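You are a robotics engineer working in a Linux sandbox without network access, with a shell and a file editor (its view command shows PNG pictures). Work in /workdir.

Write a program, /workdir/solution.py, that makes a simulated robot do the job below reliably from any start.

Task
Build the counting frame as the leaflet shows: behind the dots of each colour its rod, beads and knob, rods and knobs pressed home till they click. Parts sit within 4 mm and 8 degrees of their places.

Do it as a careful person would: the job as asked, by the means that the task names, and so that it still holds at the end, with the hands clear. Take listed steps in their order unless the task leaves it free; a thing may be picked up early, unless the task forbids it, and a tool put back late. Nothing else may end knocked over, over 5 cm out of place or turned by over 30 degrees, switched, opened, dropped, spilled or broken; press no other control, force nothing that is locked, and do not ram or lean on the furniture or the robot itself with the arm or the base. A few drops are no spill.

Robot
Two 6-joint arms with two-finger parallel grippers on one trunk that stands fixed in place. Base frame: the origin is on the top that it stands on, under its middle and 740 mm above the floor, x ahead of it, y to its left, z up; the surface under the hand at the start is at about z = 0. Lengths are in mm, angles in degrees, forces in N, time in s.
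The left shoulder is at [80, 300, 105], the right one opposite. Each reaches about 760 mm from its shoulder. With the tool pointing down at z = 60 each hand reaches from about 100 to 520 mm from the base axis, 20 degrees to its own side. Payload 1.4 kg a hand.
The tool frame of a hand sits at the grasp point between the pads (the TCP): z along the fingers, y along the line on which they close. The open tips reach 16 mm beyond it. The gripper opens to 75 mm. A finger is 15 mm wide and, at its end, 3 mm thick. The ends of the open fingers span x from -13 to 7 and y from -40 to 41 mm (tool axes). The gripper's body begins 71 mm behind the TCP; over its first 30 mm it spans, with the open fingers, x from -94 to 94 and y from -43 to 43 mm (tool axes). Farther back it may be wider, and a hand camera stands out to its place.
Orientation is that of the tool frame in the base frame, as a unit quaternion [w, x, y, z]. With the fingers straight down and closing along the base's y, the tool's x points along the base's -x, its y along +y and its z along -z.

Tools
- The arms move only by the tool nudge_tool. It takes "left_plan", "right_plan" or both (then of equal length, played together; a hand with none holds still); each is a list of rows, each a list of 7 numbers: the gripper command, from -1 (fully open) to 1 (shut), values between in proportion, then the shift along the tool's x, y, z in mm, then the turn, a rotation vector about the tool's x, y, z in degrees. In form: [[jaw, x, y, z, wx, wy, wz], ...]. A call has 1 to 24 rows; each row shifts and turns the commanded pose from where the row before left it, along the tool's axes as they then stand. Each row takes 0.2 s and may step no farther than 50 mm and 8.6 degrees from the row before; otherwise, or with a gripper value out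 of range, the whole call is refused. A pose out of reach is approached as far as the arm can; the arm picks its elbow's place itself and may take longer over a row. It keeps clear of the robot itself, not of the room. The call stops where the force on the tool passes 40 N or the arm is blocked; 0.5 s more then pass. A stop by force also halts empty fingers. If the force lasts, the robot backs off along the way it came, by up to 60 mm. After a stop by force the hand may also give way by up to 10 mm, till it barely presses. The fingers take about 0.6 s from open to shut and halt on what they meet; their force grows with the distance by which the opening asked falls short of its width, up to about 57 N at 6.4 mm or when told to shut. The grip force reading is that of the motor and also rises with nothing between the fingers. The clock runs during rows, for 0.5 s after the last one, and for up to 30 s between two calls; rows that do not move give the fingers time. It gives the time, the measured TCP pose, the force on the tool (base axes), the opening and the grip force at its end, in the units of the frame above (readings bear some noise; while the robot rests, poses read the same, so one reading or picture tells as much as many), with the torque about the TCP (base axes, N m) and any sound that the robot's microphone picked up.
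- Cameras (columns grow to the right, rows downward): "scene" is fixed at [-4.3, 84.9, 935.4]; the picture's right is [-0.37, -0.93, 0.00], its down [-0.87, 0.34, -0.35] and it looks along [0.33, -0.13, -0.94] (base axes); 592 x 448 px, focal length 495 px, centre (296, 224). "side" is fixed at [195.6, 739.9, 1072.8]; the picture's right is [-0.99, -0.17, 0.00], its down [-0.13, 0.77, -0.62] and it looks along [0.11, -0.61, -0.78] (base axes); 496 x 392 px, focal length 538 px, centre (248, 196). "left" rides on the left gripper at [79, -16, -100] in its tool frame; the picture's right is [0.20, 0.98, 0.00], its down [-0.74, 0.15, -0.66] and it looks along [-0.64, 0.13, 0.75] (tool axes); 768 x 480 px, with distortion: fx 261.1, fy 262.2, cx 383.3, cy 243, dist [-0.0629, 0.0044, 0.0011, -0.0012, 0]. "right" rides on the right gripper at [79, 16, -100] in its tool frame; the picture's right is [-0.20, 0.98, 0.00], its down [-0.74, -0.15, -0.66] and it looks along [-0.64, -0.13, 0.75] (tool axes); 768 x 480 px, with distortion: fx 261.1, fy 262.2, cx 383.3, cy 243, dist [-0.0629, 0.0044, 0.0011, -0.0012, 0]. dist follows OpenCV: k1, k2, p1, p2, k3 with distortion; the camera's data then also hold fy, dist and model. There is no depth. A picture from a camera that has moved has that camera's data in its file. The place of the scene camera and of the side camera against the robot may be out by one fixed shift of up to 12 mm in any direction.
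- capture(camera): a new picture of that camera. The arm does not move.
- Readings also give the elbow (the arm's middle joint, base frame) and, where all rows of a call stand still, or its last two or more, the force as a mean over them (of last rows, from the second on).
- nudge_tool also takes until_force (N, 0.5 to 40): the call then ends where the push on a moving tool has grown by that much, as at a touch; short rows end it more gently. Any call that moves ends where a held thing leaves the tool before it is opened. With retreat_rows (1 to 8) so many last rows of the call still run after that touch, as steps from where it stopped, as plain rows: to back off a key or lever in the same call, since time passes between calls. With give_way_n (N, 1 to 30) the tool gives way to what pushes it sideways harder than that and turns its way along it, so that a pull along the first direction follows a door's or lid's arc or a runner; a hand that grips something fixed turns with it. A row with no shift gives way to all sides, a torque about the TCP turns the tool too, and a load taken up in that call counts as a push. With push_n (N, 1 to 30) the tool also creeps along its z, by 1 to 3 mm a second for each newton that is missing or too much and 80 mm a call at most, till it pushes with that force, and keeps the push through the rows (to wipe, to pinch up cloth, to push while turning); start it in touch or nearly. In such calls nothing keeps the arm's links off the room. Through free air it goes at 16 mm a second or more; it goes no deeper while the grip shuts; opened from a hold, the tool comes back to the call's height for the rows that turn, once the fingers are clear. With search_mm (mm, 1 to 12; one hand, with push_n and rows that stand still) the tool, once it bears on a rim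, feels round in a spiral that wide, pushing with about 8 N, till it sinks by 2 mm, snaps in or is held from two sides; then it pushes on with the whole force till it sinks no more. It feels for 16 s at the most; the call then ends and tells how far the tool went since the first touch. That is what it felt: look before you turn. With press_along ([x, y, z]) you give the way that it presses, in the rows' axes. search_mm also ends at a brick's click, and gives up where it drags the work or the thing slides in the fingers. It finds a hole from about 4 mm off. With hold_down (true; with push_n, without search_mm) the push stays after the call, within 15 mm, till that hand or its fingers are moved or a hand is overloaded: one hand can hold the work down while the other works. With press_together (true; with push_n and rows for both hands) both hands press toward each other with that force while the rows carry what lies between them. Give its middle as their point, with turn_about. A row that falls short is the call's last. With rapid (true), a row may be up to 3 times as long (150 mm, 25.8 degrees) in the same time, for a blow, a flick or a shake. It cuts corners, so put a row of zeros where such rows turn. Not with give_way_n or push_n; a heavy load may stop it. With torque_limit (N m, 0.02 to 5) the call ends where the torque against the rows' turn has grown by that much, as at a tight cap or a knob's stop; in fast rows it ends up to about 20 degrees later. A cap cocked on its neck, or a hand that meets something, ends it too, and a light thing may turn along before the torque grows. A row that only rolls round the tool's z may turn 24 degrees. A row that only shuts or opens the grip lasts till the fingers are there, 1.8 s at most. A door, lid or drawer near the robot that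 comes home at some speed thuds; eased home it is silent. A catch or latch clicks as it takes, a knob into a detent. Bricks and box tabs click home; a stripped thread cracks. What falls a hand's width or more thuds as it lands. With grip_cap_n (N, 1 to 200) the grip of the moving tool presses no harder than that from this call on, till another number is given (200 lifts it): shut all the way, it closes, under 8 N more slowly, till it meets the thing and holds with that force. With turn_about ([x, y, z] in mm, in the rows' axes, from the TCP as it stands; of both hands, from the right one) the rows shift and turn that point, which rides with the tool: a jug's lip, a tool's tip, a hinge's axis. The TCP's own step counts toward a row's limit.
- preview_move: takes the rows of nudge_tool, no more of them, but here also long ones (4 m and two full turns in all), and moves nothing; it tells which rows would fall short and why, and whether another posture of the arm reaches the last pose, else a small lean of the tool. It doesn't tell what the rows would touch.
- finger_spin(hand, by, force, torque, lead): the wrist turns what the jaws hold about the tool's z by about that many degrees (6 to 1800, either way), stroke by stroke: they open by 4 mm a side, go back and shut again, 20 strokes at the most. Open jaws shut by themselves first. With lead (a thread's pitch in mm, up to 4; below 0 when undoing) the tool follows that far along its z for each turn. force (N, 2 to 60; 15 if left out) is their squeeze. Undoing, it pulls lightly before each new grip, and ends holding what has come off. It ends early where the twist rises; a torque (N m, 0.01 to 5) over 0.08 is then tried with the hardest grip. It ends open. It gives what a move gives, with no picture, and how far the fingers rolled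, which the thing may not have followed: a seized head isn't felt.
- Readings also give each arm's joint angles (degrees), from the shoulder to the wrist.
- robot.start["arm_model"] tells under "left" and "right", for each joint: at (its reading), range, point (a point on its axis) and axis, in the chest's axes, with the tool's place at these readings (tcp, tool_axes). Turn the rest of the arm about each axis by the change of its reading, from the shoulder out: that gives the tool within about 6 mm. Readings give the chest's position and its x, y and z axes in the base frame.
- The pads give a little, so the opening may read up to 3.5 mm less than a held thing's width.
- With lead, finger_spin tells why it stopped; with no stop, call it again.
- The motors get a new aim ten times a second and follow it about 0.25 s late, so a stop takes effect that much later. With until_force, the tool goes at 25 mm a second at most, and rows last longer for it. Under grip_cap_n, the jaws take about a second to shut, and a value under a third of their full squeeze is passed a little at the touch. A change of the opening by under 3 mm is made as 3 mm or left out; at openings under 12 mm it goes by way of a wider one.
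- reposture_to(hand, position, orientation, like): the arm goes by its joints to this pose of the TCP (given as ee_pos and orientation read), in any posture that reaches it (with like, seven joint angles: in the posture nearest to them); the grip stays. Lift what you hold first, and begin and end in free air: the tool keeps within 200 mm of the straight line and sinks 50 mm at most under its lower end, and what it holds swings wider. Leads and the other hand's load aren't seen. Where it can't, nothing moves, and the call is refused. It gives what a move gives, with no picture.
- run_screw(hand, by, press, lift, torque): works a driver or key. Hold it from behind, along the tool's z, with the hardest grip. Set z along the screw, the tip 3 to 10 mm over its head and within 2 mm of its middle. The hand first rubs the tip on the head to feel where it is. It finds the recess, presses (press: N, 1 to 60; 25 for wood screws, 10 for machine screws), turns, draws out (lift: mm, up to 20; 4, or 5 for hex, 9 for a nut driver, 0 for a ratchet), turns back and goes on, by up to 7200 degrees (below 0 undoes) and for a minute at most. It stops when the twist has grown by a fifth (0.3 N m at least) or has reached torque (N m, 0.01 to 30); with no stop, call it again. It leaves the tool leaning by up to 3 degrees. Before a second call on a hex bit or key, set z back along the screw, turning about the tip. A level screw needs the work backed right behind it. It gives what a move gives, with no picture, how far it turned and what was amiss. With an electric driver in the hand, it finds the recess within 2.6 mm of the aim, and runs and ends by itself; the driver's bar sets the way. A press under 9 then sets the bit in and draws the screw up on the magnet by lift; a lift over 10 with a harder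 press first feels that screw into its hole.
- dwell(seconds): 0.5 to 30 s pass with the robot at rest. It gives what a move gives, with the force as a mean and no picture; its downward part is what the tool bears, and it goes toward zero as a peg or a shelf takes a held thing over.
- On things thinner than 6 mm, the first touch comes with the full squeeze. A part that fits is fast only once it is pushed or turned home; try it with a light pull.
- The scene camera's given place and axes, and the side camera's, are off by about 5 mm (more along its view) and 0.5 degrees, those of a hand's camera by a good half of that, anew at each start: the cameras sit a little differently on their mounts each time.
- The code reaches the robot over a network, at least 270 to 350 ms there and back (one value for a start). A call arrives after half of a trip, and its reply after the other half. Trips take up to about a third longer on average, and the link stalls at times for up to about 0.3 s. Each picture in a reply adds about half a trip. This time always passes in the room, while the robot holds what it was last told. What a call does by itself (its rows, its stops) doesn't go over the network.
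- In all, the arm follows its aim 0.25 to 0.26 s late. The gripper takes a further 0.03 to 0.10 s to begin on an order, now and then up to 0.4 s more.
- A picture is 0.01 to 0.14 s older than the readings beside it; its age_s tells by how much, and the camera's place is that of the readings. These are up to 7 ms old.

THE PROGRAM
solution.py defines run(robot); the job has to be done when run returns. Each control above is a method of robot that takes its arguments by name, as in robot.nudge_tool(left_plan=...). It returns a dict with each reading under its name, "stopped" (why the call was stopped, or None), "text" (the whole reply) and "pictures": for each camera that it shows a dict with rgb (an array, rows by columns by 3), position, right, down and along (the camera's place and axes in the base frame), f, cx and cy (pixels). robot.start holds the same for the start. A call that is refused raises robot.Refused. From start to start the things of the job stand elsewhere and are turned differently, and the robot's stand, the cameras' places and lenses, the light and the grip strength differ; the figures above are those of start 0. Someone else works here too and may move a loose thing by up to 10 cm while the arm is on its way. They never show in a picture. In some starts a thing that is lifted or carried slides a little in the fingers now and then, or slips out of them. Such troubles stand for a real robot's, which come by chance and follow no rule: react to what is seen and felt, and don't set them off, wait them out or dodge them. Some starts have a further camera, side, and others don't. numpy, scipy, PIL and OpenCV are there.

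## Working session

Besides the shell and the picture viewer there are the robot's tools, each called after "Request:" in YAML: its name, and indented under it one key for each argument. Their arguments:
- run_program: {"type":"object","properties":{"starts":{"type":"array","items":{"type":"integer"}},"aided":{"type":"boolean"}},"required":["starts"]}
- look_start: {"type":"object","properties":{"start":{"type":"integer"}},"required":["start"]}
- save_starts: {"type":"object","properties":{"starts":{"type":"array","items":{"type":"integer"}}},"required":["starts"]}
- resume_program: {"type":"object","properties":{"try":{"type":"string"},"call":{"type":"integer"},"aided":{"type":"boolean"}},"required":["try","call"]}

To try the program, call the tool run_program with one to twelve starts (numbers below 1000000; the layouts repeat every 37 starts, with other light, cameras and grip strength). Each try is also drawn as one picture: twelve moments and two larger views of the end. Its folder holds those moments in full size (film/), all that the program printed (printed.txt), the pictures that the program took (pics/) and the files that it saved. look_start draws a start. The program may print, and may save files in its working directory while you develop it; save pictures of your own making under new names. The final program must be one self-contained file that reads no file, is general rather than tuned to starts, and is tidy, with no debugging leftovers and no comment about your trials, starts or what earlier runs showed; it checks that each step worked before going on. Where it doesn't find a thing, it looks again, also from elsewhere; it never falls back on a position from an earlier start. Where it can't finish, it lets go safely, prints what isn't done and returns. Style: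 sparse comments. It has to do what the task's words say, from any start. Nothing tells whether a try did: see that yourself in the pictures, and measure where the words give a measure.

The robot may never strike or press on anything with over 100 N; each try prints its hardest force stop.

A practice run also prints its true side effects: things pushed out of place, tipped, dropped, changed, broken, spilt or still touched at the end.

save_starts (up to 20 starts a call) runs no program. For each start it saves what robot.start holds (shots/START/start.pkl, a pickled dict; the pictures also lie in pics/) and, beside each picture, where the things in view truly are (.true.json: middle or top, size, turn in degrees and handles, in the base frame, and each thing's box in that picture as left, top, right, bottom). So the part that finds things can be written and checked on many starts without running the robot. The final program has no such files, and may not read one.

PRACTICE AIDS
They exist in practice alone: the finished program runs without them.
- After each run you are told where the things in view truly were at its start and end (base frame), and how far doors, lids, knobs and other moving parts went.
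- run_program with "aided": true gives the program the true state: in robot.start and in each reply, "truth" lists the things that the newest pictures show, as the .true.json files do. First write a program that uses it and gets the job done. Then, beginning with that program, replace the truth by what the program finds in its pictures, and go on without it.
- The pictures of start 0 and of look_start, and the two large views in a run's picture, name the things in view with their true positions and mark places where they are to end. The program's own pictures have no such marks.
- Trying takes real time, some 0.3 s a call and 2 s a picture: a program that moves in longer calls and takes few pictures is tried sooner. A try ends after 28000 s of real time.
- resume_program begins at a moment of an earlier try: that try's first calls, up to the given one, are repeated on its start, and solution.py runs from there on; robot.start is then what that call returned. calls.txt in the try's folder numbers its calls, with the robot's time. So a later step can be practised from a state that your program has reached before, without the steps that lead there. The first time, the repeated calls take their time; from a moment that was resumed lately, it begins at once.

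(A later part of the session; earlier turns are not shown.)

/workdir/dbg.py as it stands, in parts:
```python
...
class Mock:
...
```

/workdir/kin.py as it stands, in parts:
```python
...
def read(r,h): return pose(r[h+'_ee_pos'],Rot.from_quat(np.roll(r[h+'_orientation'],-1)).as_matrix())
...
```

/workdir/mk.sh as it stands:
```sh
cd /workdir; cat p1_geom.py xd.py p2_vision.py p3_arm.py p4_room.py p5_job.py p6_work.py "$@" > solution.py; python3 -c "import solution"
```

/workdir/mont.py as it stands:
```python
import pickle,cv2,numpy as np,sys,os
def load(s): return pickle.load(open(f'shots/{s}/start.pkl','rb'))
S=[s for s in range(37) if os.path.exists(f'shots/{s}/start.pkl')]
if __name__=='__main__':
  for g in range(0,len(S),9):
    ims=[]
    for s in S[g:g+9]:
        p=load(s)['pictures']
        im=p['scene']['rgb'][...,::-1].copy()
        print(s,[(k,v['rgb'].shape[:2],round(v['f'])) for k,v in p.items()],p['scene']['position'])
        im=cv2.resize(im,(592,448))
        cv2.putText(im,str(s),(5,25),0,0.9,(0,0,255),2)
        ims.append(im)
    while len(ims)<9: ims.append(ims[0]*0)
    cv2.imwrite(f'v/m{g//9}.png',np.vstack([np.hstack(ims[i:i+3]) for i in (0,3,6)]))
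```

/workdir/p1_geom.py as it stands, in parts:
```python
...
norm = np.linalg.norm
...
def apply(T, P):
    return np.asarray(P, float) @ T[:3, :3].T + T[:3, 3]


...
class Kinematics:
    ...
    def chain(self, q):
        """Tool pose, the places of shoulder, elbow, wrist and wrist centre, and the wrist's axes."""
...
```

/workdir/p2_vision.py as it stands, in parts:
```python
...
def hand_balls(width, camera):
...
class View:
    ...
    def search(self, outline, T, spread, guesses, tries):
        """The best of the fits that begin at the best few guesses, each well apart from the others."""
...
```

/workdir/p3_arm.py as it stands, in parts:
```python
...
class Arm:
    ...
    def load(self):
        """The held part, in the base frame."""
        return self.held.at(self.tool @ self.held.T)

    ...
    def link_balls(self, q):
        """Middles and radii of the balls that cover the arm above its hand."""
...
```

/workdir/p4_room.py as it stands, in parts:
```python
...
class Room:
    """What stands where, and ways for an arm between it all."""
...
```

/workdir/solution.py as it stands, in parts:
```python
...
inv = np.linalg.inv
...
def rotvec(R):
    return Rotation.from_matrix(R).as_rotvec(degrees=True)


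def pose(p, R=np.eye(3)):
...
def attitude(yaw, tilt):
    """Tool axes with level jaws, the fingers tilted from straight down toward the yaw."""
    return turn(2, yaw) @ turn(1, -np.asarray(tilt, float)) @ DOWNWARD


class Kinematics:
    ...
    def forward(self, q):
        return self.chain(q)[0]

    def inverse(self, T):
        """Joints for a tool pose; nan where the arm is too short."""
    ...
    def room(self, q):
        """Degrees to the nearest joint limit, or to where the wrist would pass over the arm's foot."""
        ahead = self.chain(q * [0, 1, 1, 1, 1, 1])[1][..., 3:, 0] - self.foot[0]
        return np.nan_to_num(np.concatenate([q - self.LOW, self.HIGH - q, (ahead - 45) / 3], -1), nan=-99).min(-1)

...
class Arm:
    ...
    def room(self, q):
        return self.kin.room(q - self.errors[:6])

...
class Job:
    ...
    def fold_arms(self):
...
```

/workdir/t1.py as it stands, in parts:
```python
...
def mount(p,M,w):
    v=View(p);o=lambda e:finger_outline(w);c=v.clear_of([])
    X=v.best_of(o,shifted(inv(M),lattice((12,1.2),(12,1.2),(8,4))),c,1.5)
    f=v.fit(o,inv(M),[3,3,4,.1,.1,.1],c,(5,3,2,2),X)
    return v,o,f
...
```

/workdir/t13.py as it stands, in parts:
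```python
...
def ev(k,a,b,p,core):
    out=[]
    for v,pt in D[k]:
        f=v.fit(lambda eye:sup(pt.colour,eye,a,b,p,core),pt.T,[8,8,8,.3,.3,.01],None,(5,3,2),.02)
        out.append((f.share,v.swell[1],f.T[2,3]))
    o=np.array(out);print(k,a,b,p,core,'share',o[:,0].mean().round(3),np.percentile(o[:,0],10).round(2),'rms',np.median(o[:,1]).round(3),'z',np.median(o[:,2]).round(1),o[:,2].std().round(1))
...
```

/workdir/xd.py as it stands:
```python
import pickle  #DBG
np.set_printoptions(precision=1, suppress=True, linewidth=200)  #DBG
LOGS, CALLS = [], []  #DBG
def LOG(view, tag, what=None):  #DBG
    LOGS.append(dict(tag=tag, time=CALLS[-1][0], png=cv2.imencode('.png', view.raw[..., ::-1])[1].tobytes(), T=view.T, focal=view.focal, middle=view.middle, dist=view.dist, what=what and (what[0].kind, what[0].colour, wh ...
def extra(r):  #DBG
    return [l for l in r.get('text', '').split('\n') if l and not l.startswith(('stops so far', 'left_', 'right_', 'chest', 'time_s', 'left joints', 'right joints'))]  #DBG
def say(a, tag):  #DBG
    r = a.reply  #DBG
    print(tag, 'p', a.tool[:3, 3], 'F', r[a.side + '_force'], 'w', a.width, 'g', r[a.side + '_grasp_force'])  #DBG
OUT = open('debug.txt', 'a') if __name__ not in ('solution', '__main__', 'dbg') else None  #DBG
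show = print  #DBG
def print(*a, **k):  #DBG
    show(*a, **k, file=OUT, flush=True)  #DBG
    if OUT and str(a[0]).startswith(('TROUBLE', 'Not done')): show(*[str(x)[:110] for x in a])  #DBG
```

```bash
cd /workdir && ls runs | tail -20; ls runs/023_start6; cat runs/023_start6/debug.txt | cut -c1-200 | head -150; cat t9.py t11.py t13.py tr.py
```

```text
016_start0
017_start0
018_start0
018_start5
019_start0
020_start0
021_start0
021_start1
021_start2
022_start0
022_start1
022_start3
023_start1
023_start2
023_start3
023_start4
023_start5
023_start6
023_start7
023_start8
calls.pkl
calls.txt
debug.txt
film
film.png
log.pkl
pics
printed.txt
shots.pkl
solution.py
left 68 5 right 113 10 board [ 0.1  7.6 -0.2] res [0.8 0.2 1.  0.3 1.4 0.7 0.2 0.8 0.4 0.4]
stock 18 [('red rod', 1.0)] rest [] [ 131.6 -691.4  474.6]
right 186 5 left 7 10 board [-0.2  0.1 -0.1] res [1.3 0.7 1.3 0.8 1.4 1.3 0.6 0.5 0.6 0.9 1.1 0.3 0.9 0.5 0.2 0.9 0.7 0.6 0.6 0.6]
== blue rod right burden 0 tilt 20  330.9 [ 392.6 -552.5    9. ]
  seen [-0.6  2.7  0.6] 0.99 1.0 [0.7 0.5]
  seen [0.4 0.9 0.6] 0.92 1.0 [-0.3  1.4]
shut [ 37.3  -1.6 111.8] p [ 390.8 -546.6  128.3] F [1.3, -1.6, 1.6] w 10.7 g 58.0
  held [ 0.2 -0.1 -0.4] 0.26870264828039797
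  fit burden 0 yaw 20 [23.9 -5.6 95.7 77.6 -1.  -3.8]
  hover [-2.   0.7 -0.3]
  hover [0.5 0.3 0. ]
  touch [-1.3  0.3 -0. ] level -1.3974718358100515 F [-5.8, -1.0, -2.4]
  slid [-1.3  0.4 -2.9] F [-5.1, -0.4, -3.0]
  END rod [ -1.2   0.1 -11. ] F [3.4, 1.1, 1.2] IN
  press 8 0.0 p [ 321.  -185.2  136.6] F [-1.0, -0.4, 9.2] w 10.9 g 58.1
  press 14 0.0 p [ 320.4 -185.4  135.8] F [-1.1, -0.4, 15.8] w 10.9 g 58.4
   !! 409.2 ['heard: snap']
  press 20 0.0 p [ 319.2 -186.3  131.1] F [0.1, -0.2, 21.2] w 10.9 g 57.9
  home [0.4 0.6 2.2]
== green rod right burden 13 tilt 45  413.6 [ 389.2 -646.4    9. ]
  seen [-4.5 -0.9  1.6] 0.96 1.0 [-0.  -0.5]
  seen [-0.2  0.8  0.3] 0.81 1.0 [0.4 0.3]
shut [58.9 -0.  61.1] p [ 385.  -645.6   94.9] F [0.6, -0.5, 2.4] w 10.5 g 58.1
  held [ 0.7 -0.1 -2.5] 1.4757897071955772
  fit burden 1 yaw 20 [  3.5 -31.7 127.2  47.1   9.9  13.1]
  hover [-0.6  1.2 -3.7]
  hover [ 1.2 -0.3  1.6]
  touch [-3.2  0.2  0. ] level -1.2036411650010237 F [-2.9, 0.0, -0.8]
  slid [ 1.2 -0.1 -5.9] F [-6.3, -0.7, -0.1]
  END rod [  1.6   0.1 -14.3] F [3.1, 0.0, 2.3] IN
  press 8 0.0 p [ 343.  -250.4  100.4] F [-0.7, 0.5, 11.3] w 10.5 g 58.0
   !! 493.2 ['heard: snap']
  press 14 0.0 p [ 340.8 -250.8   95. ] F [1.1, 0.1, 14.3] w 10.5 g 59.9
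  home [ 0.8 -0.8 -0.2]
== yellow rod right burden 1 tilt 15  497.7 [ 396.2 -500.7    9. ]
  seen [ 1.  -1.6  0. ] 0.94 1.0 [-0.6  1.5]
  seen [-0.7  0.3  0.3] 0.85 1.0 [-0.6  1.5]
shut [12.4 -1.3 49.2] p [ 396.8 -500.5   60.4] F [-4.9, 2.7, -0.1] w 10.5 g 57.9
  held [ 1.1 -0.4  0.8] 0.9846355947861425
  fit burden 1 yaw -40 [ -3.3   4.7 101.5  67.4  -4.5 -36.2]
  hover [-2.4 -0.  -0.9]
  hover [-0.4  1.1  0.4]
  touch [-1.7  0.2  0. ] level -2.3618337544372707 F [-3.8, 1.1, -1.7]
  slid [-2.1  0.2 -1.9] F [-5.2, 2.3, -0.9]
  END rod [ -1.5  -0.1 -10.8] F [3.3, -1.3, 0.2] IN
  press 8 0.0 p [ 363.9 -317.    69.3] F [1.2, -0.3, 10.2] w 10.5 g 57.8
   !! 561.7 ['heard: snap']
  press 14 0.0 p [ 363.4 -316.9   67.8] F [1.5, -0.2, 15.4] w 10.5 g 57.9
  home [-0.3  0.3  1.8]
== red rod right burden 1 tilt 20  566.2 [ 391.3 -597.3    9. ]
  seen [ 0.2 -2.   0. ] 1.0 1.0 [-0.9  1.9]
  seen [-0.2  0.2  0.1] 0.89 1.0 [-0.5  1.7]
shut [15.5 -1.2 45.3] p [ 392.1 -597.3   56.8] F [-5.0, 4.0, -0.8] w 10.5 g 58.3
  held [ 4.2 -0.3 -1.8] 5.468701019181572
  fit burden 0 yaw 0 [-17.6  -2.4 108.5  57.5   5.   16.7]
  hover [1.7 0.5 0.4]
  hover [1.5 0.1 0.3]
  touch [-2.5 -0.5  0. ] level -1.202935088124093 F [-4.7, 1.1, -2.0]
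  slid [ 0.7  0.3 -3.7] F [-6.1, 0.1, -1.1]
  END rod [  1.  -0. -12.] F [4.2, -0.8, 1.3] IN
  press 8 0.0 p [ 386.6 -384.3   64.2] F [0.4, -0.9, 8.1] w 10.5 g 57.7
  press 14 0.0 p [ 385.8 -383.8   63.3] F [0.2, -0.3, 13.5] w 10.5 g 57.7
   !! 628.7 ['heard: snap']
  press 20 0.0 p [ 384.2 -384.    61. ] F [-0.3, -0.1, 18.7] w 10.5 g 58.2
  home [-0.2 -0.4 -0.6]
== red bead right burden 3 tilt 10  633.2 [331.1  42.4  22. ]
  seen [-2.3  1.4  4.9] 1.0 1.0 
  seen [-0.5  0.1  0.3] 1.0 1.0 
  seen [-0.1  0.2  0.3] 1.0 0.93 
  seen [ 0.1 -0.4  0.3] 1.0 1.0 
  seen [ 0.1  0.2 -0.1] 1.0 0.9 
shut [0.6 0.2 2. ] p [328.3  43.8  30.1] F [3.0, 3.1, -0.2] w 34.9 g 6.3
  held [0.  0.7 0.1] 1.961995917652173e-05
  peg [ 0.  0. -0.] 0.0 0.0
  fit burden 0 yaw -20 [-14.    1.7  99.4  68.4  -0.9  -5.9]
  peg [-0.3  0.1 -0. ] 36.0 36.0
  hover [-0.   1.2 -1.7]
  peg [ 0.6 -0.4 -0. ] 19.0 19.0
  hover [-0.7  0.9 -0.7]
  peg [-0.1  0.3 -0. ] 30.0 30.0
  thread [ 6.6  0.3 -1.1]
  down [-2.   0.4  8.4] p [ 383.3 -383.8   65.5] F [-0.1, -1.1, 1.6] w 37.0 g 2.8
== yellow bead right burden 3 tilt 10  698.2 [ 180.7 -519.8   22. ]
  seen [-1.4  1.8  4.5] 0.88 1.0 
  seen [-0.1  1.5  1.5] 0.82 1.0 
  seen [ 0.4 -0.3 -0.4] 0.88 1.0 
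shut [-0.3  0.7  2.5] p [ 177.7 -516.2   28. ] F [0.7, -1.7, 0.8] w 35.3 g 6.7
  held [-0.2  0.5 -2.7] 3.939847180701666e-05
  peg [ 0.3 -0.4 -0. ] 8.0 8.0
  fit burden 1 yaw -40 [ -1.7   2.8  92.3  77.1  -6.1 -37.7]
  peg [ 0.4 -0.3 -0. ] 36.0 39.0
  hover [-0.2 -1.  -0.5]
  peg [ 0.4 -0.3 -0. ] 32.0 32.0
  hover [ 0.9 -0.3  0.7]
  peg [ 0.9 -0.9 -0. ] 6.0 6.0
  thread [-0.2  1.  -9.3]
  down [-1.9  0.6  3.2] p [ 363.2 -315.8   64.8] F [0.7, 0.5, 1.8] w 36.3 g 3.6
== yellow bead right burden 3 tilt 10  755.2 [184.3  46.6  22. ]
  seen [-0.9  2.6  6. ] 0.98 1.0 
  seen [-1.1  0.1  0.7] 0.98 1.0 
  seen [-0.5 -0.3 -0.1] 0.95 0.93 
shut [ 1.3 -0.6  2.5] p [183.   48.5  29.4] F [-1.2, -0.6, 1.1] w 35.7 g 7.0
  held [-0.3  0.3 -1.6] 2.7953679968685207e-05
  peg [0. 0. 0.] 0.0 0.0
  fit burden 0 yaw -20 [ -0.8  -3.   97.2  76.4  -3.2 -19.1]
  peg [-0.4 -0.6 -0. ] 25.0 38.0
  hover [-0.3  0.   0.2]
  peg [ 0.8 -1.4  0. ] 10.0 21.0
  hover [ 0.7 -0.6 -0.2]
  peg [ 2.   4.4 -0. ] 1.0 9.0
  thread [ 0.3  0.7 -8.8]
  down [-1.3 -0.6  5.6] p [ 364.6 -316.9   95.1] F [0.9, -0.4, 0.9] w 36.8 g 3.7
== green bead right burden 6 tilt 15  817.9 [405.6  35.6  22. ]
  seen [-1.8  1.1  4.6] 0.95 1.0 
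  seen [-0.5 -0.6  0.1] 0.9 1.0 
  seen [-0.3 -0.1 -0.8] 0.86 0.97 
shut [1.5 0.  1.7] p [404.3  35.1  25.2] F [0.9, 1.3, 2.6] w 37.2 g 4.9
  held [-1.1  0.3 -2.2] 2.6769268645596722e-05
  peg [ 0.5 -0.1  0. ] 15.0 15.0
  fit burden 3 yaw -40 [ 14.9  -0.8  87.8  83.7 -12.3 -54.1]
  peg [ 0.9 -0.  -0. ] 39.0 42.0
  hover [-0.6  0.7 -1.3]
  peg [ 1.  -0.1  0. ] 37.0 38.0
  hover [0.6 1.  1.1]
  peg [ 1.2 -0.3  0. ] 13.0 14.0
  thread [ 0.4  0.4 -8.2]
  down [-1.7 -0.1 -0.5] p [ 344.  -250.3   94.7] F [2.9, 0.5, 0.5] w 37.0 g 3.9
== green bead right burden 6 tilt 15  878.2 [258.5  41.   22. ]
  seen [-0.8 -0.4  5.7] 0.88 1.0 
  seen [-0.3 -0.4  0.6] 0.92 1.0 
  seen [ 0.  -0.  -0.8] 0.88 1.0 
  seen [-0.1  0.2  0. ] 0.86 0.93 
shut [ 0.8 -0.4  1.4] p [256.1  41.3  27.6] F [1.2, 0.0, 1.5] w 38.2 g 3.6
  held [-0.3  0.4 -1.4] 2.6251938101922877e-05
  peg [0.7 0.1 0. ] 13.0 13.0
  fit burden 3 yaw -40 [ 14.4  -0.4  87.8  84.4 -11.8 -53.9]
  peg [ 1.4 -0.1  0. ] 38.0 41.0
  hover [-0.3 -1.4 -1.8]
  peg [ 0.9  0.1 -0. ] 35.0 36.0
  hover [ 0.7 -0.1 -0.4]
  peg [ 1.4 -0.5  0. ] 13.0 13.0
  thread [-0.2  1.2 -8. ]
  down [-1.7 -0.8  1.9] p [ 343.8 -250.3   97.9] F [1.8, 1.3, 1.4] w 37.8 g 4.8
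== green bead right burden 7 tilt 25  948.9 [ 179.9 -599.3   22. ]
  seen [-1.3  4.2  5.3] 0.78 1.0 
  seen [-0.2  1.2  1. ] 0.87 1.0 
  seen [-0.2  1.2  0.1] 0.75 0.98 
shut [2.1 0.5 1.7] p [ 177.5 -593.8   28.9] F [0.1, 0.6, 1.9] w 37.2 g 4.7
  held [-1.1  0.4 -1.9] 3.4660781193793515e-05
  peg [0.9 0.2 0. ] 40.0 51.0
from dbg import *
import sys
run,s,t0,t1=int(sys.argv[1]),int(sys.argv[2]),float(sys.argv[3]),float(sys.argv[4])
L=[e for e in log(run,s) if t0<=e['time']<=t1]
box=eval(sys.argv[5]) if len(sys.argv)>5 else (230,60,560,370)
k=float(sys.argv[6]) if len(sys.argv)>6 else 1.1
ims=[]
for e in L[:16]:
    if bgr(e).shape[1]!=768: continue
    im=crop(e,box,k)
    if e['what']:
        p=Part(*e['what']);v=view(e)
        T=p.T
        if p.kind=='rod' and 'held' in e['tag']: pass
        else: draw(v,im,p.outline,T,k=k,o=box[:2])
    cv2.putText(im,'%d %s'%(e['time'],e['tag']),(4,16),0,.5,(255,0,255),2);ims.append(im)
cv2.imwrite('v/a.png',grid(ims,int(sys.argv[7]) if len(sys.argv)>7 else 4))
from dbg import *
import sys
ims=[]
for run,s,i in eval(sys.argv[1]):
    e=log(run,s)[i-1];im=bgr(e)
    if e['what']:
        p=Part(*e['what']);draw(view(e),im,p.outline,p.T)
    im=cv2.resize(im,(640,400),interpolation=cv2.INTER_AREA)
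    cv2.putText(im,'%d %d %s'%(s,e['time'],e['tag']),(4,16),0,.5,(255,0,255),2);ims.append(im)
cv2.imwrite('v/a.png',grid(ims,3))
from dbg import *
np.set_printoptions(precision=2,suppress=True,linewidth=220)
def sup(kind,eye,a,b,p,core,n=60):
    sight=-eye;across=spokes(n)@align(UP,unit(sight)).T;lean=np.full((n,1),a/norm(sight));q=p/(p-1)
    for _ in range(3):
        N=across*np.sqrt(1-lean**2)-unit(sight)*lean
        u=np.c_[norm(N[:,:2],axis=1)*(a-core),abs(N[:,2])*b];u=(u/norm(u,q,axis=1,keepdims=True))**(q-1)*[a-core,b]
        P=(core+u[:,:1])*unit(N*[1,1,0])+u[:,1:]*np.sign(N[:,2:])*UP
        lean=(P*N).sum(1,keepdims=True)/norm(sight)
    return [(kind,P,N)]
D={'knob':[],'bead':[]}
for run,s in [(23,1),(23,3),(23,4),(23,6),(23,7),(23,8),(21,0)]:
    L=log(run,s)
    for k in D:
        E=[e for e in L if e['tag'].startswith('part') and k in e['tag']]
        D[k]+=[(view(e),Part(*e['what'])) for e in E[::2 if k=='knob' else 7]]
def ev(k,a,b,p,core):
    out=[]
    for v,pt in D[k]:
        f=v.fit(lambda eye:sup(pt.colour,eye,a,b,p,core),pt.T,[8,8,8,.3,.3,.01],None,(5,3,2),.02)
        out.append((f.share,v.swell[1],f.T[2,3]))
    o=np.array(out);print(k,a,b,p,core,'share',o[:,0].mean().round(3),np.percentile(o[:,0],10).round(2),'rms',np.median(o[:,1]).round(3),'z',np.median(o[:,2]).round(1),o[:,2].std().round(1))
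for p,b in [(2,14.6),(2.3,14.6),(2.5,14.6),(2.7,14.6),(3,14.6),(2.5,15.2),(2.7,14.1),(3,14.1),(2.3,15.4)]: ev('knob',14.6,b,p,0)
for p,b,c in [(2,17,7),(2.4,17,0),(2.6,17,0),(2.8,17,0),(3,17,0),(2,17,5),(2,17,9),(2.3,17,4),(2.6,17.5,0),(2.6,16.5,0)]: ev('bead',22.5,b,p,c)
import json,glob,numpy as np
from mont import *
def truth(s):
    out={}
    for f in glob.glob(f'shots/{s}/pics/*.true.json'):
        for t in json.load(open(f))['things']:
            out[(t['name'],tuple(t['centre']))]=t
    return list(out.values())
if __name__=='__main__':
  names={}
  for s in S:
    T=truth(s); st=load(s)
    for t in T: names.setdefault(t['name'],[]).append(t['centre']+t['size']+[t['tilt']])
    b=[t for t in T if 'frame base' in t['name']][0]
    print(s,len(T),b['centre'],b['yaw'],[(t['name'][0],[int(x) for x in t['centre'][:2]]) for t in sorted(T,key=lambda t:t['name']) if 'rod' in t['name']],np.round(st['left_ee_pos']).astype(int),np.round(st['right_ee_pos']).astype(int))
  for n,v in names.items(): print(n,len(v),np.min(v,0),np.max(v,0))
```

View /workdir/start0/pics/000_scene.png

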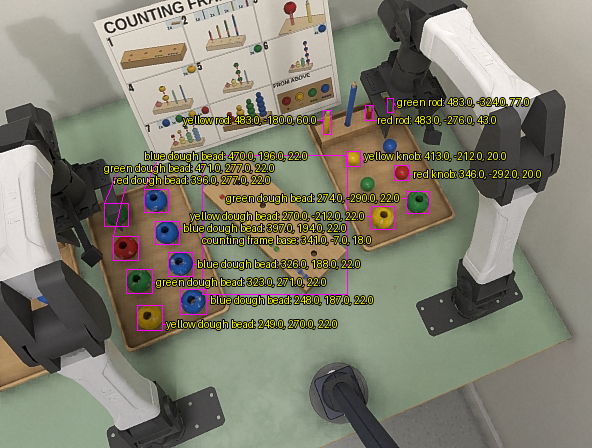

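```bash
cd /workdir && python3 - <<'E'
import re
s=open('t13.py').read()
s=s[:s.index("for p,b in [(2,14.6)")]
s+='''
for a,p,b in [(14.25,2.6,14.25),(14.25,2.6,14.6),(14.25,2.5,14.4),(14.3,2.7,14.1),(14.2,2.4,14.6)]: ev('knob',a,b,p,0)
for a,p,b,c in [(22.5,2,17,9),(22.5,2,17,10),(22.5,2,17,11),(22.5,2,17,12),(22.3,2,16.8,10),(22.5,1.8,17,11),(22.5,1.8,17,13),(22.5,2.2,17,8),(22.5,2.4,17,6),(22.5,2.7,17,3),(22.5,2,16.5,10),(22.5,2,17.5,9)]: ev('bead',a,b,p,c)
'''
open('t13.py','w').write(s)
E
time python3 t13.py; python3 -c "
import json,glob
t=json.load(open(glob.glob('shots/5/pics/*scene.true.json')[0]))
print(t.keys()); print(t['things'][0]); print([x['name'] for x in t['things']])"
```

```text
knob 14.25 14.25 2.6 0 share 0.95 0.85 rms 0.309 z 18.5 2.0
knob 14.25 14.6 2.6 0 share 0.939 0.85 rms 0.316 z 17.8 2.0
knob 14.25 14.4 2.5 0 share 0.946 0.84 rms 0.313 z 18.9 2.0
knob 14.3 14.1 2.7 0 share 0.949 0.85 rms 0.316 z 17.9 2.1
knob 14.2 14.6 2.4 0 share 0.947 0.84 rms 0.32 z 19.7 2.0
bead 22.5 17 2 9 share 0.964 0.9 rms 0.254 z 23.2 1.9
bead 22.5 17 2 10 share 0.961 0.9 rms 0.274 z 22.3 1.9
bead 22.5 17 2 11 share 0.951 0.9 rms 0.329 z 21.3 1.9
bead 22.5 17 2 12 share 0.898 0.8 rms 0.391 z 20.0 1.9
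bead 22.3 16.8 2 10 share 0.961 0.9 rms 0.272 z 23.3 1.9
bead 22.5 17 1.8 11 share 0.96 0.9 rms 0.282 z 23.4 1.9
bead 22.5 17 1.8 13 share 0.887 0.76 rms 0.407 z 20.6 1.8
bead 22.5 17 2.2 8 share 0.96 0.9 rms 0.271 z 22.2 1.9
bead 22.5 17 2.4 6 share 0.955 0.9 rms 0.285 z 21.8 1.9
bead 22.5 17 2.7 3 share 0.93 0.86 rms 0.308 z 20.9 2.0
bead 22.5 16.5 2 10 share 0.963 0.9 rms 0.261 z 23.2 1.9
bead 22.5 17.5 2 9 share 0.96 0.9 rms 0.272 z 22.3 1.9
dict_keys(['time_s', 'things'])
{'name': 'counting frame base', 'centre': [363.0, -207.0, 18.0], 'size': [290.0, 110.0, 36.0], 'yaw': 10.0, 'tilt': 0, 'foot_top_z': [0.0, 36.0], 'box': [260, 217, 338, 355]}
['counting frame base', 'red dough bead', 'yellow dough bead', 'yellow dough bead', 'green dough bead', 'green dough bead', 'green dough bead', 'blue dough bead', 'blue dough bead', 'blue dough bead', 'blue dough bead', 'red rod', 'red knob', 'yellow rod', 'yellow knob', 'green rod']
real	0m12.746s
user	0m8.504s
sys	0m3.060s
```

```bash
cd /workdir && python3 - <<'E'
import pickle,numpy as np
for s in (1,3,4,5,6,7,8,2):
    C=pickle.load(open(f'runs/023_start{s}/calls.pkl','rb'))
    d=np.array([(c[3],c[4]) for c in C if c[2]==0 and 30<c[3]<44])
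    if len(d)<5: continue
    print(s,len(d),[(w,round(float(np.median(d[abs(d[:,0]-w)<.5,1])),1)) for w in range(32,43) if (abs(d[:,0]-w)<.5).sum()>2])
    e=np.array([(c[2],c[3],c[4]) for c in C if c[2] in (62,54,46,34)])
    print('   open',[(o,np.median(e[e[:,0]==o,1]).round(1),np.percentile(e[e[:,0]==o,2],[10,50,90]).round(1).tolist()) for o in (62,54,46,34) if (e[:,0]==o).any()])
E
grep -h -B3 -A3 "robot's body" runs/023_*/debug.txt | cut -c1-330 | head -30
```

```text
1 93 [(37, 4.7), (38, 4.8)]
   open [(62, np.float64(62.1), [0.0, 0.0, 0.1]), (54, np.float64(54.3), [0.0, 0.0, 0.2]), (46, np.float64(45.7), [0.0, 0.1, 0.1]), (34, np.float64(33.8), [0.0, 0.1, 0.2])]
3 95 [(33, 6.3), (35, 6.5), (37, 4.2), (38, 3.5)]
   open [(62, np.float64(61.9), [0.0, 0.1, 0.1]), (54, np.float64(53.9), [0.0, 0.1, 0.1]), (46, np.float64(45.8), [0.0, 0.1, 0.1]), (34, np.float64(33.6), [0.0, 0.1, 0.1])]
4 92 [(33, 5.9), (35, 5.7), (36, 5.4), (37, 3.5)]
   open [(62, np.float64(62.0), [0.0, 0.1, 0.1]), (54, np.float64(54.1), [0.0, 0.1, 0.1]), (46, np.float64(45.8), [0.0, 0.1, 0.1]), (34, np.float64(33.9), [0.0, 0.0, 0.1])]
5 57 [(35, 5.5), (36, 5.0), (37, 3.5), (38, 3.5)]
   open [(62, np.float64(62.0), [0.0, 0.1, 0.1]), (54, np.float64(54.1), [0.0, 0.0, 0.0]), (34, np.float64(33.7), [0.0, 0.1, 0.1])]
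6 94 [(35, 6.2), (36, 6.3), (37, 4.1), (38, 3.6)]
   open [(62, np.float64(61.9), [0.0, 0.1, 0.1]), (54, np.float64(54.1), [0.0, 0.0, 0.1]), (46, np.float64(45.8), [0.0, 0.0, 0.1]), (34, np.float64(33.8), [0.0, 0.1, 0.1])]
7 93 [(35, 5.5), (36, 5.4), (37, 3.6), (38, 3.6)]
   open [(62, np.float64(62.1), [0.0, 0.1, 0.2]), (54, np.float64(54.3), [0.0, 0.1, 0.2]), (46, np.float64(45.6), [0.0, 0.1, 0.1]), (34, np.float64(33.6), [0.0, 0.1, 0.2])]
8 96 [(36, 6.7), (37, 4.4), (38, 4.0), (39, 3.7)]
   open [(62, np.float64(61.9), [0.0, 0.0, 0.1]), (54, np.float64(54.3), [0.0, 0.1, 0.1]), (46, np.float64(45.6), [0.0, 0.1, 0.1]), (34, np.float64(33.6), [0.0, 0.1, 0.1])]
2 24 [(36, 8.0), (38, 4.3)]
   open [(62, np.float64(61.7), [0.0, 0.1, 0.1]), (54, np.float64(53.5), [0.0, 0.1, 0.1]), (34, np.float64(33.7), [0.0, 0.0, 0.1])]
  press 14 0.0 p [213.8 -55.3  98. ] F [-3.2, -4.9, 21.3] w 10.9 g 50.8
  press 20 0.0 p [212.9 -56.3  96.4] F [-2.8, -4.1, 29.6] w 10.9 g 51.2
  press 20 1.2 p [211.9 -55.8  95.2] F [-4.7, -8.1, 28.2] w 10.9 g 50.3
   !! 463.5 ["right hand out of reach, approached as far as the arm can: row 6 (row 6: the arm would meet the robot's body; short by 3.0 mm and 0.0 degrees)"]
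  press 26 1.0 p [211.6 -55.8  95. ] F [-2.5, -6.8, 29.8] w 10.9 g 51.4
   !! 469.1 ['heard: snap']
  press 26 2.0 p [210.7 -60.2  83.5] F [0.6, -1.4, 26.3] w 10.9 g 50.7
--
  thread [-2.2 -0.6 -6.2]
  down [-1.4 -0.7  5.4] p [246.5  18.2  63. ] F [-0.3, -0.1, 2.8] w 36.4 g 4.3
== yellow bead right burden 9 tilt 15  693.1 [ 194.1 -269.3   22. ]
   !! 712.5 ["stopped in row 22 (right hand): the arm was blocked (arm near the robot's body); the commanded pose is now the measured one"]
TROUBLE the right arm was stopped: stopped in row 22 (right hand): the arm was blocked (arm near the robot's body); the commanded pose is now the measured one 712.5 61
stock 13 [] rest [('blue rod', 0.5)] [ 336.9 -440.   509.8]
== yellow bead right burden 9 tilt 15  771.0 [ 193.1 -270.6   22. ]
   !! 790.6 ["right hand out of reach, approached as far as the arm can: row 8 (row 8: the arm would meet the robot's body; short by 3.0 mm and 0.0 degrees)"]
  seen [-0.7  1.6  2.4] 0.97 1.0 
   !! 792.5 ["right hand out of reach, approached as far as the arm can: row 3 (row 3: the arm would meet the robot's body; short by 4.0 mm and 0.0 degrees)"]
  seen [-0.9  0.5  1.2] 0.95 1.0 
   !! 794.5 ["right hand out of reach, approached as far as the arm can: row 3 (row 3: the arm would meet the robot's body; short by 3.0 mm and 0.0 degrees)"]
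  seen [-0.4 -0.2  0. ] 0.95 1.0 
  seen [ 3.6  0.9 -0.2] 0.93 0.97 
  seen [-2.7 -0.6 -0.2] 0.93 1.0 
```

```bash
cd /workdir && cp solution.py bak/solution_023.py && cat > e2.py <<'E'


def run(robot):
    job = Job(robot)
    job.fold_arms()
    rng = np.random.default_rng(1)
    out = []
    for arm in job.arms:
        other = [a for a in job.arms if a is not arm][0]
        n = 0
        while n < (500 if arm.side == 'right' else 200):
            a = rng.uniform(-100, 100); r = rng.uniform(110, 330)
            p = arm.kin.foot + [r * np.cos(np.radians(a)), r * np.sin(np.radians(a)), rng.uniform(20, 200)]
            T = pose(p, attitude(a + rng.uniform(-120, 120), rng.uniform(0, 50)))
            q = arm.kin.inverse(T)
            if p[0] < 130 or not arm.kin.room(q) > 2: continue
            n += 1
            path = np.linspace(arm.aim, q, 9)
            Ts = arm.kin.forward(path); steps = inv(Ts[:-1]) @ Ts[1:]
            rows = np.c_[np.full(len(steps), -0.5), steps[:, :3, 3], rotvec(steps[:, :3, :3])]
            try: r = robot.preview_move(**{arm.side + '_plan': rows.tolist()})
            except robot.Refused as e: r = dict(text='REF ' + str(e))
            out.append((arm.side, path, other.read, r['text']))
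    pickle.dump((out, {k: v for k, v in robot.start.items() if k != 'pictures'}, [a.mount for a in job.arms]), open('prev.pkl', 'wb'))
E
sh mk.sh e2.py
```

```text
(no output)
```

Request:
run_program:
  starts: [0]

```text
start 0: the program ran to its end; ended at 241 s after 706 calls; force stops 0; side effects: none; picture: runs/024_start0/film.png
truly, at the start (base frame, mm): counting frame base middle [341.0, -7.0, 18.0], turned -156.0 degrees; red dough bead middle [396.0, 277.0, 22.0], turned 92.0 degrees; yellow dough bead middle [270.0, -212.0, 22.0], turned 137.0 degrees; yellow dough bead middle [249.0, 270.0, 22.0], turned -80.0 degrees; green dough bead middle [323.0, 271.0, 22.0], turned -174.0 degrees; green dough bead middle [471.0, 277.0, 22.0], turned -33.0 degrees; green dough bead middle [274.0, -290.0, 22.0], turned 106.0 degrees; blue dough bead middle [248.0, 187.0, 22.0], turned -127.0 degrees; blue dough bead middle [326.0, 188.0, 22.0], turned 14.0 degrees; blue dough bead middle [470.0, 196.0, 22.0], turned 155.0 degrees; blue dough bead middle [397.0, 194.0, 22.0], turned -64.0 degrees; red rod middle [483.0, -276.0, 43.0], turned -90.0 degrees; red knob middle [346.0, -292.0, 20.0], turned -90.0 degrees; yellow rod middle [483.0, -180.0, 60.0], turned -90.0 degrees; yellow knob middle [413.0, -212.0, 20.0], turned -90.0 degrees; green rod middle [483.0, -324.0, 77.0], turned -90.0 degrees
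truly, at the end (base frame, mm): counting frame base middle [341.0, -7.0, 18.0], turned -156.0 degrees; red dough bead middle [396.0, 277.0, 22.0], turned 92.0 degrees; yellow dough bead middle [270.0, -212.0, 22.0], turned 137.0 degrees; yellow dough bead middle [249.0, 270.0, 22.0], turned -80.0 degrees; green dough bead middle [323.0, 271.0, 22.0], turned -174.0 degrees; green dough bead middle [471.0, 277.0, 22.0], turned -33.0 degrees; green dough bead middle [274.0, -290.0, 22.0], turned 106.0 degrees; blue dough bead middle [248.0, 187.0, 22.0], turned -127.0 degrees; blue dough bead middle [326.0, 188.0, 22.0], turned 14.0 degrees; blue dough bead middle [470.0, 196.0, 22.0], turned 155.0 degrees; blue dough bead middle [397.0, 194.0, 22.0], turned -64.0 degrees; red rod middle [483.0, -276.0, 43.0], turned -90.0 degrees; red knob middle [346.0, -292.0, 20.0], turned -90.0 degrees; yellow rod middle [483.0, -180.0, 60.0], turned -90.0 degrees; yellow knob middle [413.0, -212.0, 20.0], turned -90.0 degrees; green rod middle [483.0, -324.0, 77.0], turned -90.0 degrees
```

```bash
cd /workdir && cat > t14.py <<'E'
from dbg import *
import re,collections
out,st,mounts=pickle.load(open('runs/024_start0/prev.pkl','rb'))
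print(collections.Counter(re.sub(r'[\d.]+','N',t)[:260] for *_,t in out).most_common(8))
E
python3 t14.py
```

```text
[('every row is in reach', 650), ("right hand would fall short: row N (row N: the arm would meet the robot's body; short by N mm and N degrees; no clear posture reaches the last pose from here; it does with the tool turned by [-N, N, -N] degrees about the base axes)", 8), ("right hand would fall short: row N (row N: the arm would meet the robot's body; short by N mm and N degrees; no clear posture reaches the last pose from here; it does with the tool turned by [N, N, -N] degrees about the base axes)", 7), ("right hand would fall short: row N (row N: the arm would meet the robot's body; short by N mm and N degrees; no clear posture reaches the last pose from here; it does with the tool turned by [N, N, N] degrees about the base axes)", 6), ("left hand would fall short: row N (row N: the arm would meet the robot's body; short by N mm and N degrees; no clear posture reaches the last pose from here; it does with the tool turned by [-N, N, N] degrees about the base axes)", 5), ("right hand would fall short: row N (row N: the arm would meet the robot's body; short by N mm and N degrees; no clear posture reaches the last pose from here; it does with the tool turned by [-N, N, N] degrees about the base axes)", 4), ("left hand would fall short: row N (row N: the arm would meet the robot's body; short by N mm and N degrees; no clear posture reaches the last pose from here; it does with the tool turned by [N, N, -N] degrees about the base axes)", 3), ("right hand would fall short: row N (row N: the arm would meet the robot's body; short by N mm and N degrees; no clear posture reaches the last pose from here; it does with the tool turned by [-N, -N, -N] degrees about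 the base axes)", 3)]
```

```bash
cd /workdir && cat > t14.py <<'E'
from dbg import *
import re,collections
out,st,mounts=pickle.load(open('runs/024_start0/prev.pkl','rb'))
job=Job(Mock(0));A={a.side:a for a in job.arms}
rows=[]
for side,path,oq,t in out:
    a=A[side];q=path[-1]
    hand=hand_balls(56,tuple(a.mount[:3,3]));T=a.kin.forward(q);P=apply(T,hand[:,:3])
    d=norm((P-a.kin.foot)[:,:2],axis=1);g=np.hypot(d,np.maximum(P[:,2]-105,0))-hand[:,3]
    links,rad=a.link_balls(q)
    l=(norm(P[:,None]-links[1:7:2],axis=2).min(1)-hand[:,3]);pole=(cdist(P,Room.POLE[:,:3]).min(1)-hand[:,3]).min()
    m=re.search(r'row (\d+):',t);sh=re.findall(r'short by ([\d.]+) mm',t)
    rows.append(('body' in t,g.min(),l.min(),pole,*P[g.argmin()]-a.kin.foot,g.argmin(),int(m[1]) if m else 0,float(sh[-1]) if sh else 0,*q))
R=np.array(rows);print(A['right'].kin.foot,A['right'].kin.shoulder,len(hand))
B=R[R[:,0]==1];print(B[np.argsort(-B[:,1])][:22,1:])
G=R[R[:,0]==0];print(G[np.argsort(G[:,1])][:14,1:])
E
python3 t14.py
```

```text
[  60. -300.    0.] [ 20.   0. 105.] 176
[[ 245.59  221.04    9.09   40.19 -251.65  124.58  161.      8.     29.    -85.44    2.    121.52   41.62   29.74   61.86]
 [ 238.19  218.73   21.46   55.25 -238.76  144.25  161.      8.      5.    -83.74   -1.7   120.97   46.47   40.08   68.46]
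 [ 210.08  186.32    1.14   76.67  206.81  110.35   29.      8.     38.     88.06   10.01  119.33   63.88  -34.73 -112.4 ]
 [  76.47   98.88  166.69   31.93  -80.95  100.33   35.      8.      5.    -52.41  -28.56  147.28   64.31  -11.19 -105.22]
 [  71.82   92.89  300.63   69.72  -43.78  107.72   38.      8.     14.    -35.7   -31.47  144.95   63.88   -4.43  -59.11]
 [  71.12   88.95  203.76   81.66   -1.44  105.35   72.      8.      9.     -3.89  -31.73  143.76   65.16    3.12   48.01]
 [  67.62   75.04  241.66   71.36   23.63  126.44   72.      8.     13.     11.25  -29.94  138.18   84.65   30.24  114.44]
 [  66.56   94.75  146.33   46.78   60.41  109.82   91.      8.      7.     69.54  -36.16  151.35   65.69  -44.78  -91.25]
 [  66.03   82.66  145.85   46.61   58.72  120.6    38.      8.      6.     86.94  -36.37  145.5    76.45  -46.64  -97.66]
 [  65.8    91.14  365.21   40.15  -64.93  103.32   31.      8.     19.    -60.45  -35.07  146.18   69.04   -3.32  -92.57]
 [  65.34   86.79  134.49   40.46  -62.3   120.52   77.      8.     11.    -76.53  -36.86  143.85   73.74   34.89   91.29]
 [  64.12   90.85  170.45   64.16   33.48  121.03   91.      8.     18.     32.39  -40.02  150.15   59.97  -13.12  -52.45]
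 [  63.94   90.29  179.35   71.05   22.4    95.79   38.      8.     26.     12.09  -32.33  148.28   62.18   -3.04  -58.48]
 [  63.8    91.27  322.22   52.99   52.15   98.76   77.      8.     27.     22.76  -37.64  149.15   67.28   35.26   87.89]
 [  63.51   86.13  282.6    70.85  -16.64  118.7    33.      8.     21.    -21.79  -36.38  142.13   71.9    -8.61  -74.61]
 [  62.39   93.7   180.96   66.04  -29.64   94.94  161.      8.      3.    -48.86  -42.92  157.25   57.36   45.61   78.45]
 [  59.53   85.12  347.96   51.48  -47.55   98.38   32.      8.     34.    -32.83  -35.04  147.16   71.36  -21.34  -99.49]
 [  59.32   66.69  261.89   56.28   18.11  136.19   60.      8.     16.     17.54  -40.54  136.86   84.13    2.59  100.04]
 [  57.68   89.07  233.71   63.64  -24.61   95.38   38.      8.     40.    -14.21  -39.51  149.89   64.65  -20.15  -75.83]
 [  57.56   81.83  233.37   57.04   22.76  133.17  161.      8.     14.      4.97  -49.35  149.68   64.15   24.24   55.92]
 [  57.48   87.6   132.94   46.7    49.47  102.84   38.      8.     36.     45.65  -38.36  147.85   67.6   -16.96  -80.09]
 [  55.99   83.98  186.82   61.24   14.36  124.94   91.      8.     18.     31.62  -47.76  151.1    64.6   -33.53  -68.85]]
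[[ 45.5   63.91 260.33  50.8  -41.51 130.81 175.     0.     0.    14.04 -49.92 145.51  54.9   14.63  24.06]
 [ 46.37  41.53 288.26  23.57   3.18 172.29 175.     0.     0.   -11.91 -57.33 135.02  56.39   6.36   6.12]
 [ 53.18  44.66 312.11  43.12 -15.63 168.31 175.     0.     0.   -10.59 -40.38 134.65  56.16   7.69  13.27]
 [ 53.88  39.46 295.88  11.13   9.01 182.57 175.     0.     0.    30.59 -56.75 132.92  60.89 -12.35 -12.94]
 [ 54.1   50.33 283.57  59.8   20.71 152.46 175.     0.     0.    18.09 -28.3  136.18  52.22   2.76   7.58]
 [ 54.32  53.05 265.92  58.38 -39.08 141.83 175.     0.     0.   -15.79 -21.31 138.47  51.4    0.55   2.7 ]
 [ 54.86  50.95 191.01  27.03  58.15 152.6  175.     0.     0.    50.87 -28.4  136.44  52.57   0.1    0.29]
 [ 55.63  99.33 273.    72.28 -35.73  87.42 175.     0.     0.    -5.06 -46.81 153.97  30.39   9.01   9.72]
 [ 58.43  38.88 183.5  -28.85  32.6  176.17 175.     0.     0.    60.7  -46.03 135.66  66.06  -6.28 -13.61]
 [ 58.68  81.28 181.97 -39.35  69.83 129.03 175.     0.     0.    72.08 -52.99 143.94  58.11 -25.85 -36.02]
 [ 58.9   61.85 358.11  -4.44  77.44 136.97 175.     0.     0.    38.93 -24.69 144.76  56.34  -2.67 -36.67]
 [ 59.52  62.13 275.38  71.24 -34.9  134.17 175.     0.     0.    20.31 -19.3  143.51  53.8    0.69  19.07]
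 [ 60.29  64.24 249.76  46.22  51.92 154.41 175.     0.     0.     8.91 -41.64 138.11  54.29  -9.65 -16.68]
 [ 60.79  53.85 329.11  40.74 -34.2  172.32 175.     0.     0.   -10.35 -43.59 133.24  59.08  17.51  26.35]]
```

```bash
cd /workdir && cat >> t14.py <<'E'
print('---')
for s in (3,7,8,1,2,4,5,6):
    C=pickle.load(open(f'runs/023_start{s}/calls.pkl','rb'))
    for c in C:
        if any('body' in x for x in c[7]):
            a=A[c[1]];q=c[10];hand=hand_balls(round(c[3]),tuple(a.mount[:3,3]));T=a.kin.forward(q);P=apply(T,hand[:,:3])
            d=norm((P-a.kin.foot)[:,:2],axis=1);g=np.hypot(d,np.maximum(P[:,2]-105,0))-hand[:,3]
            po=(cdist(P,Room.POLE[:,:3]).min(1)-hand[:,3])
            print(s,c[0],c[1],q,T[:3,3],g.min().round(),g.argmin(),P[g.argmin()],po.min().round(),po.argmin(),P[po.argmin()],'elbow',a.kin.chain(q)[1][1:].round().tolist())
for side,path,oq,t in out:
    if 'body' not in t and 'every' not in t: print(t[:200])
E
python3 t14.py | sed -n '/---/,$p' | cut -c1-260 | head -20
```

```text
---
3 712.5 right [ 19.9  -38.64 137.    76.22 -10.48 -54.8 ] [ 156.1  -259.79   89.62] 64.0 24 [ 126.93 -288.24  128.05] 177.0 175 [  76.92 -180.1   180.23] elbow [[-76.0, -349.0, 311.0], [160.0, -264.0, 335.0], [166.0, -261.0, 261.0]]
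3 790.6 right [ 18.89 -39.03 137.19  75.7   -9.88 -53.96] [ 157.35 -259.81   89.46] 65.0 24 [ 127.88 -288.65  127.35] 179.0 175 [  77.74 -181.02  180.47] elbow [[-78.0, -347.0, 310.0], [159.0, -266.0, 335.0], [167.0, -264.0, 261.0]]
3 792.5 right [ 12.41 -34.99 145.17  63.29  -8.83 -47.58] [ 173.27 -268.37   48.02] 70.0 38 [ 140.71 -298.95  111.89] 192.0 175 [  94.97 -189.68  140.25] elbow [[-68.0, -328.0, 321.0], [176.0, -274.0, 293.0], [185.0, -273.0, 220.0]]
3 794.5 right [ 11.43 -33.14 150.69  55.82  -8.56 -46.58] [ 174.92 -269.78   20.93] 72.0 38 [ 142.48 -300.54   84.77] 195.0 175 [  96.71 -191.37  113.47] elbow [[-62.0, -325.0, 326.0], [178.0, -276.0, 266.0], [187.0, -274.0, 193.0]]
2 463.5 right [ 51.46 -14.11 143.51  47.04   7.8    9.43] [ 144.24 -169.43   10.03] 32.0 175 [  93.89 -254.85  114.89] 176.0 148 [158.64 -86.6   92.98] elbow [[32.0, -335.0, 361.0], [174.0, -157.0, 252.0], [177.0, -153.0, 178.0]]
```

```bash
cd /workdir && cat > t14.py <<'E'
from dbg import *
out,st,mounts=pickle.load(open('runs/024_start0/prev.pkl','rb'))
job=Job(Mock(0));A={a.side:a for a in job.arms}
K=np.array([[x,y,z] for x,z in ((-94,-68),(0,-68)) for y in (-50,0,50)]+[[0,0,0],[65,0,-110]],float)
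rows=[]
for side,path,oq,t in out:
    a=A[side];T=a.kin.forward(path[-1]);P=apply(T,K)-a.kin.foot
    g=np.hypot(norm(P[:,:2],axis=1),np.maximum(P[:,2]-110,0))
    if 'body' in t and g.min()>150: continue
    rows.append(('body' in t,g.min(),g.argmin()))
R=np.array(rows);B=R[R[:,0]==1];G=R[R[:,0]==0]
print(B[np.argsort(-B[:,1])][:12,1:].T,G[np.argsort(G[:,1])][:22,1:].T,sep='\n')
for q in ([ 19.9,-38.64,137.,76.22,-10.48,-54.8 ],[ 12.41,-34.99,145.17,63.29,-8.83,-47.58],[ 11.43,-33.14,150.69,55.82,-8.56,-46.58],[ 51.46,-14.11,143.51,47.04,7.8,9.43]):
    a=A['right'];P=apply(a.kin.forward(np.array(q)),K)-a.kin.foot;print(np.hypot(norm(P[:,:2],axis=1),np.maximum(P[:,2]-110,0)).min())
E
python3 t14.py
```

```text
[[99.04 93.6  91.24 91.21 86.69 86.18 83.44 82.95 82.75 80.94 80.27 78.99]
 [ 7.    7.    7.    7.    7.    0.    2.    7.    7.    3.    7.    7.  ]]
[[64.98 71.15 74.77 75.63 77.91 78.49 80.46 80.81 81.78 84.33 85.88 86.76 87.38 88.81 89.96 90.4  91.61 92.37 93.49 93.99 94.05 94.66]
 [ 7.    5.    7.    7.    3.    5.    5.    5.    7.    7.    3.    3.    7.    5.    7.    7.    7.    3.    7.    3.    7.    7.  ]]
74.67918416623476
74.55778205631897
76.15834509049397
84.6004158025839
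```

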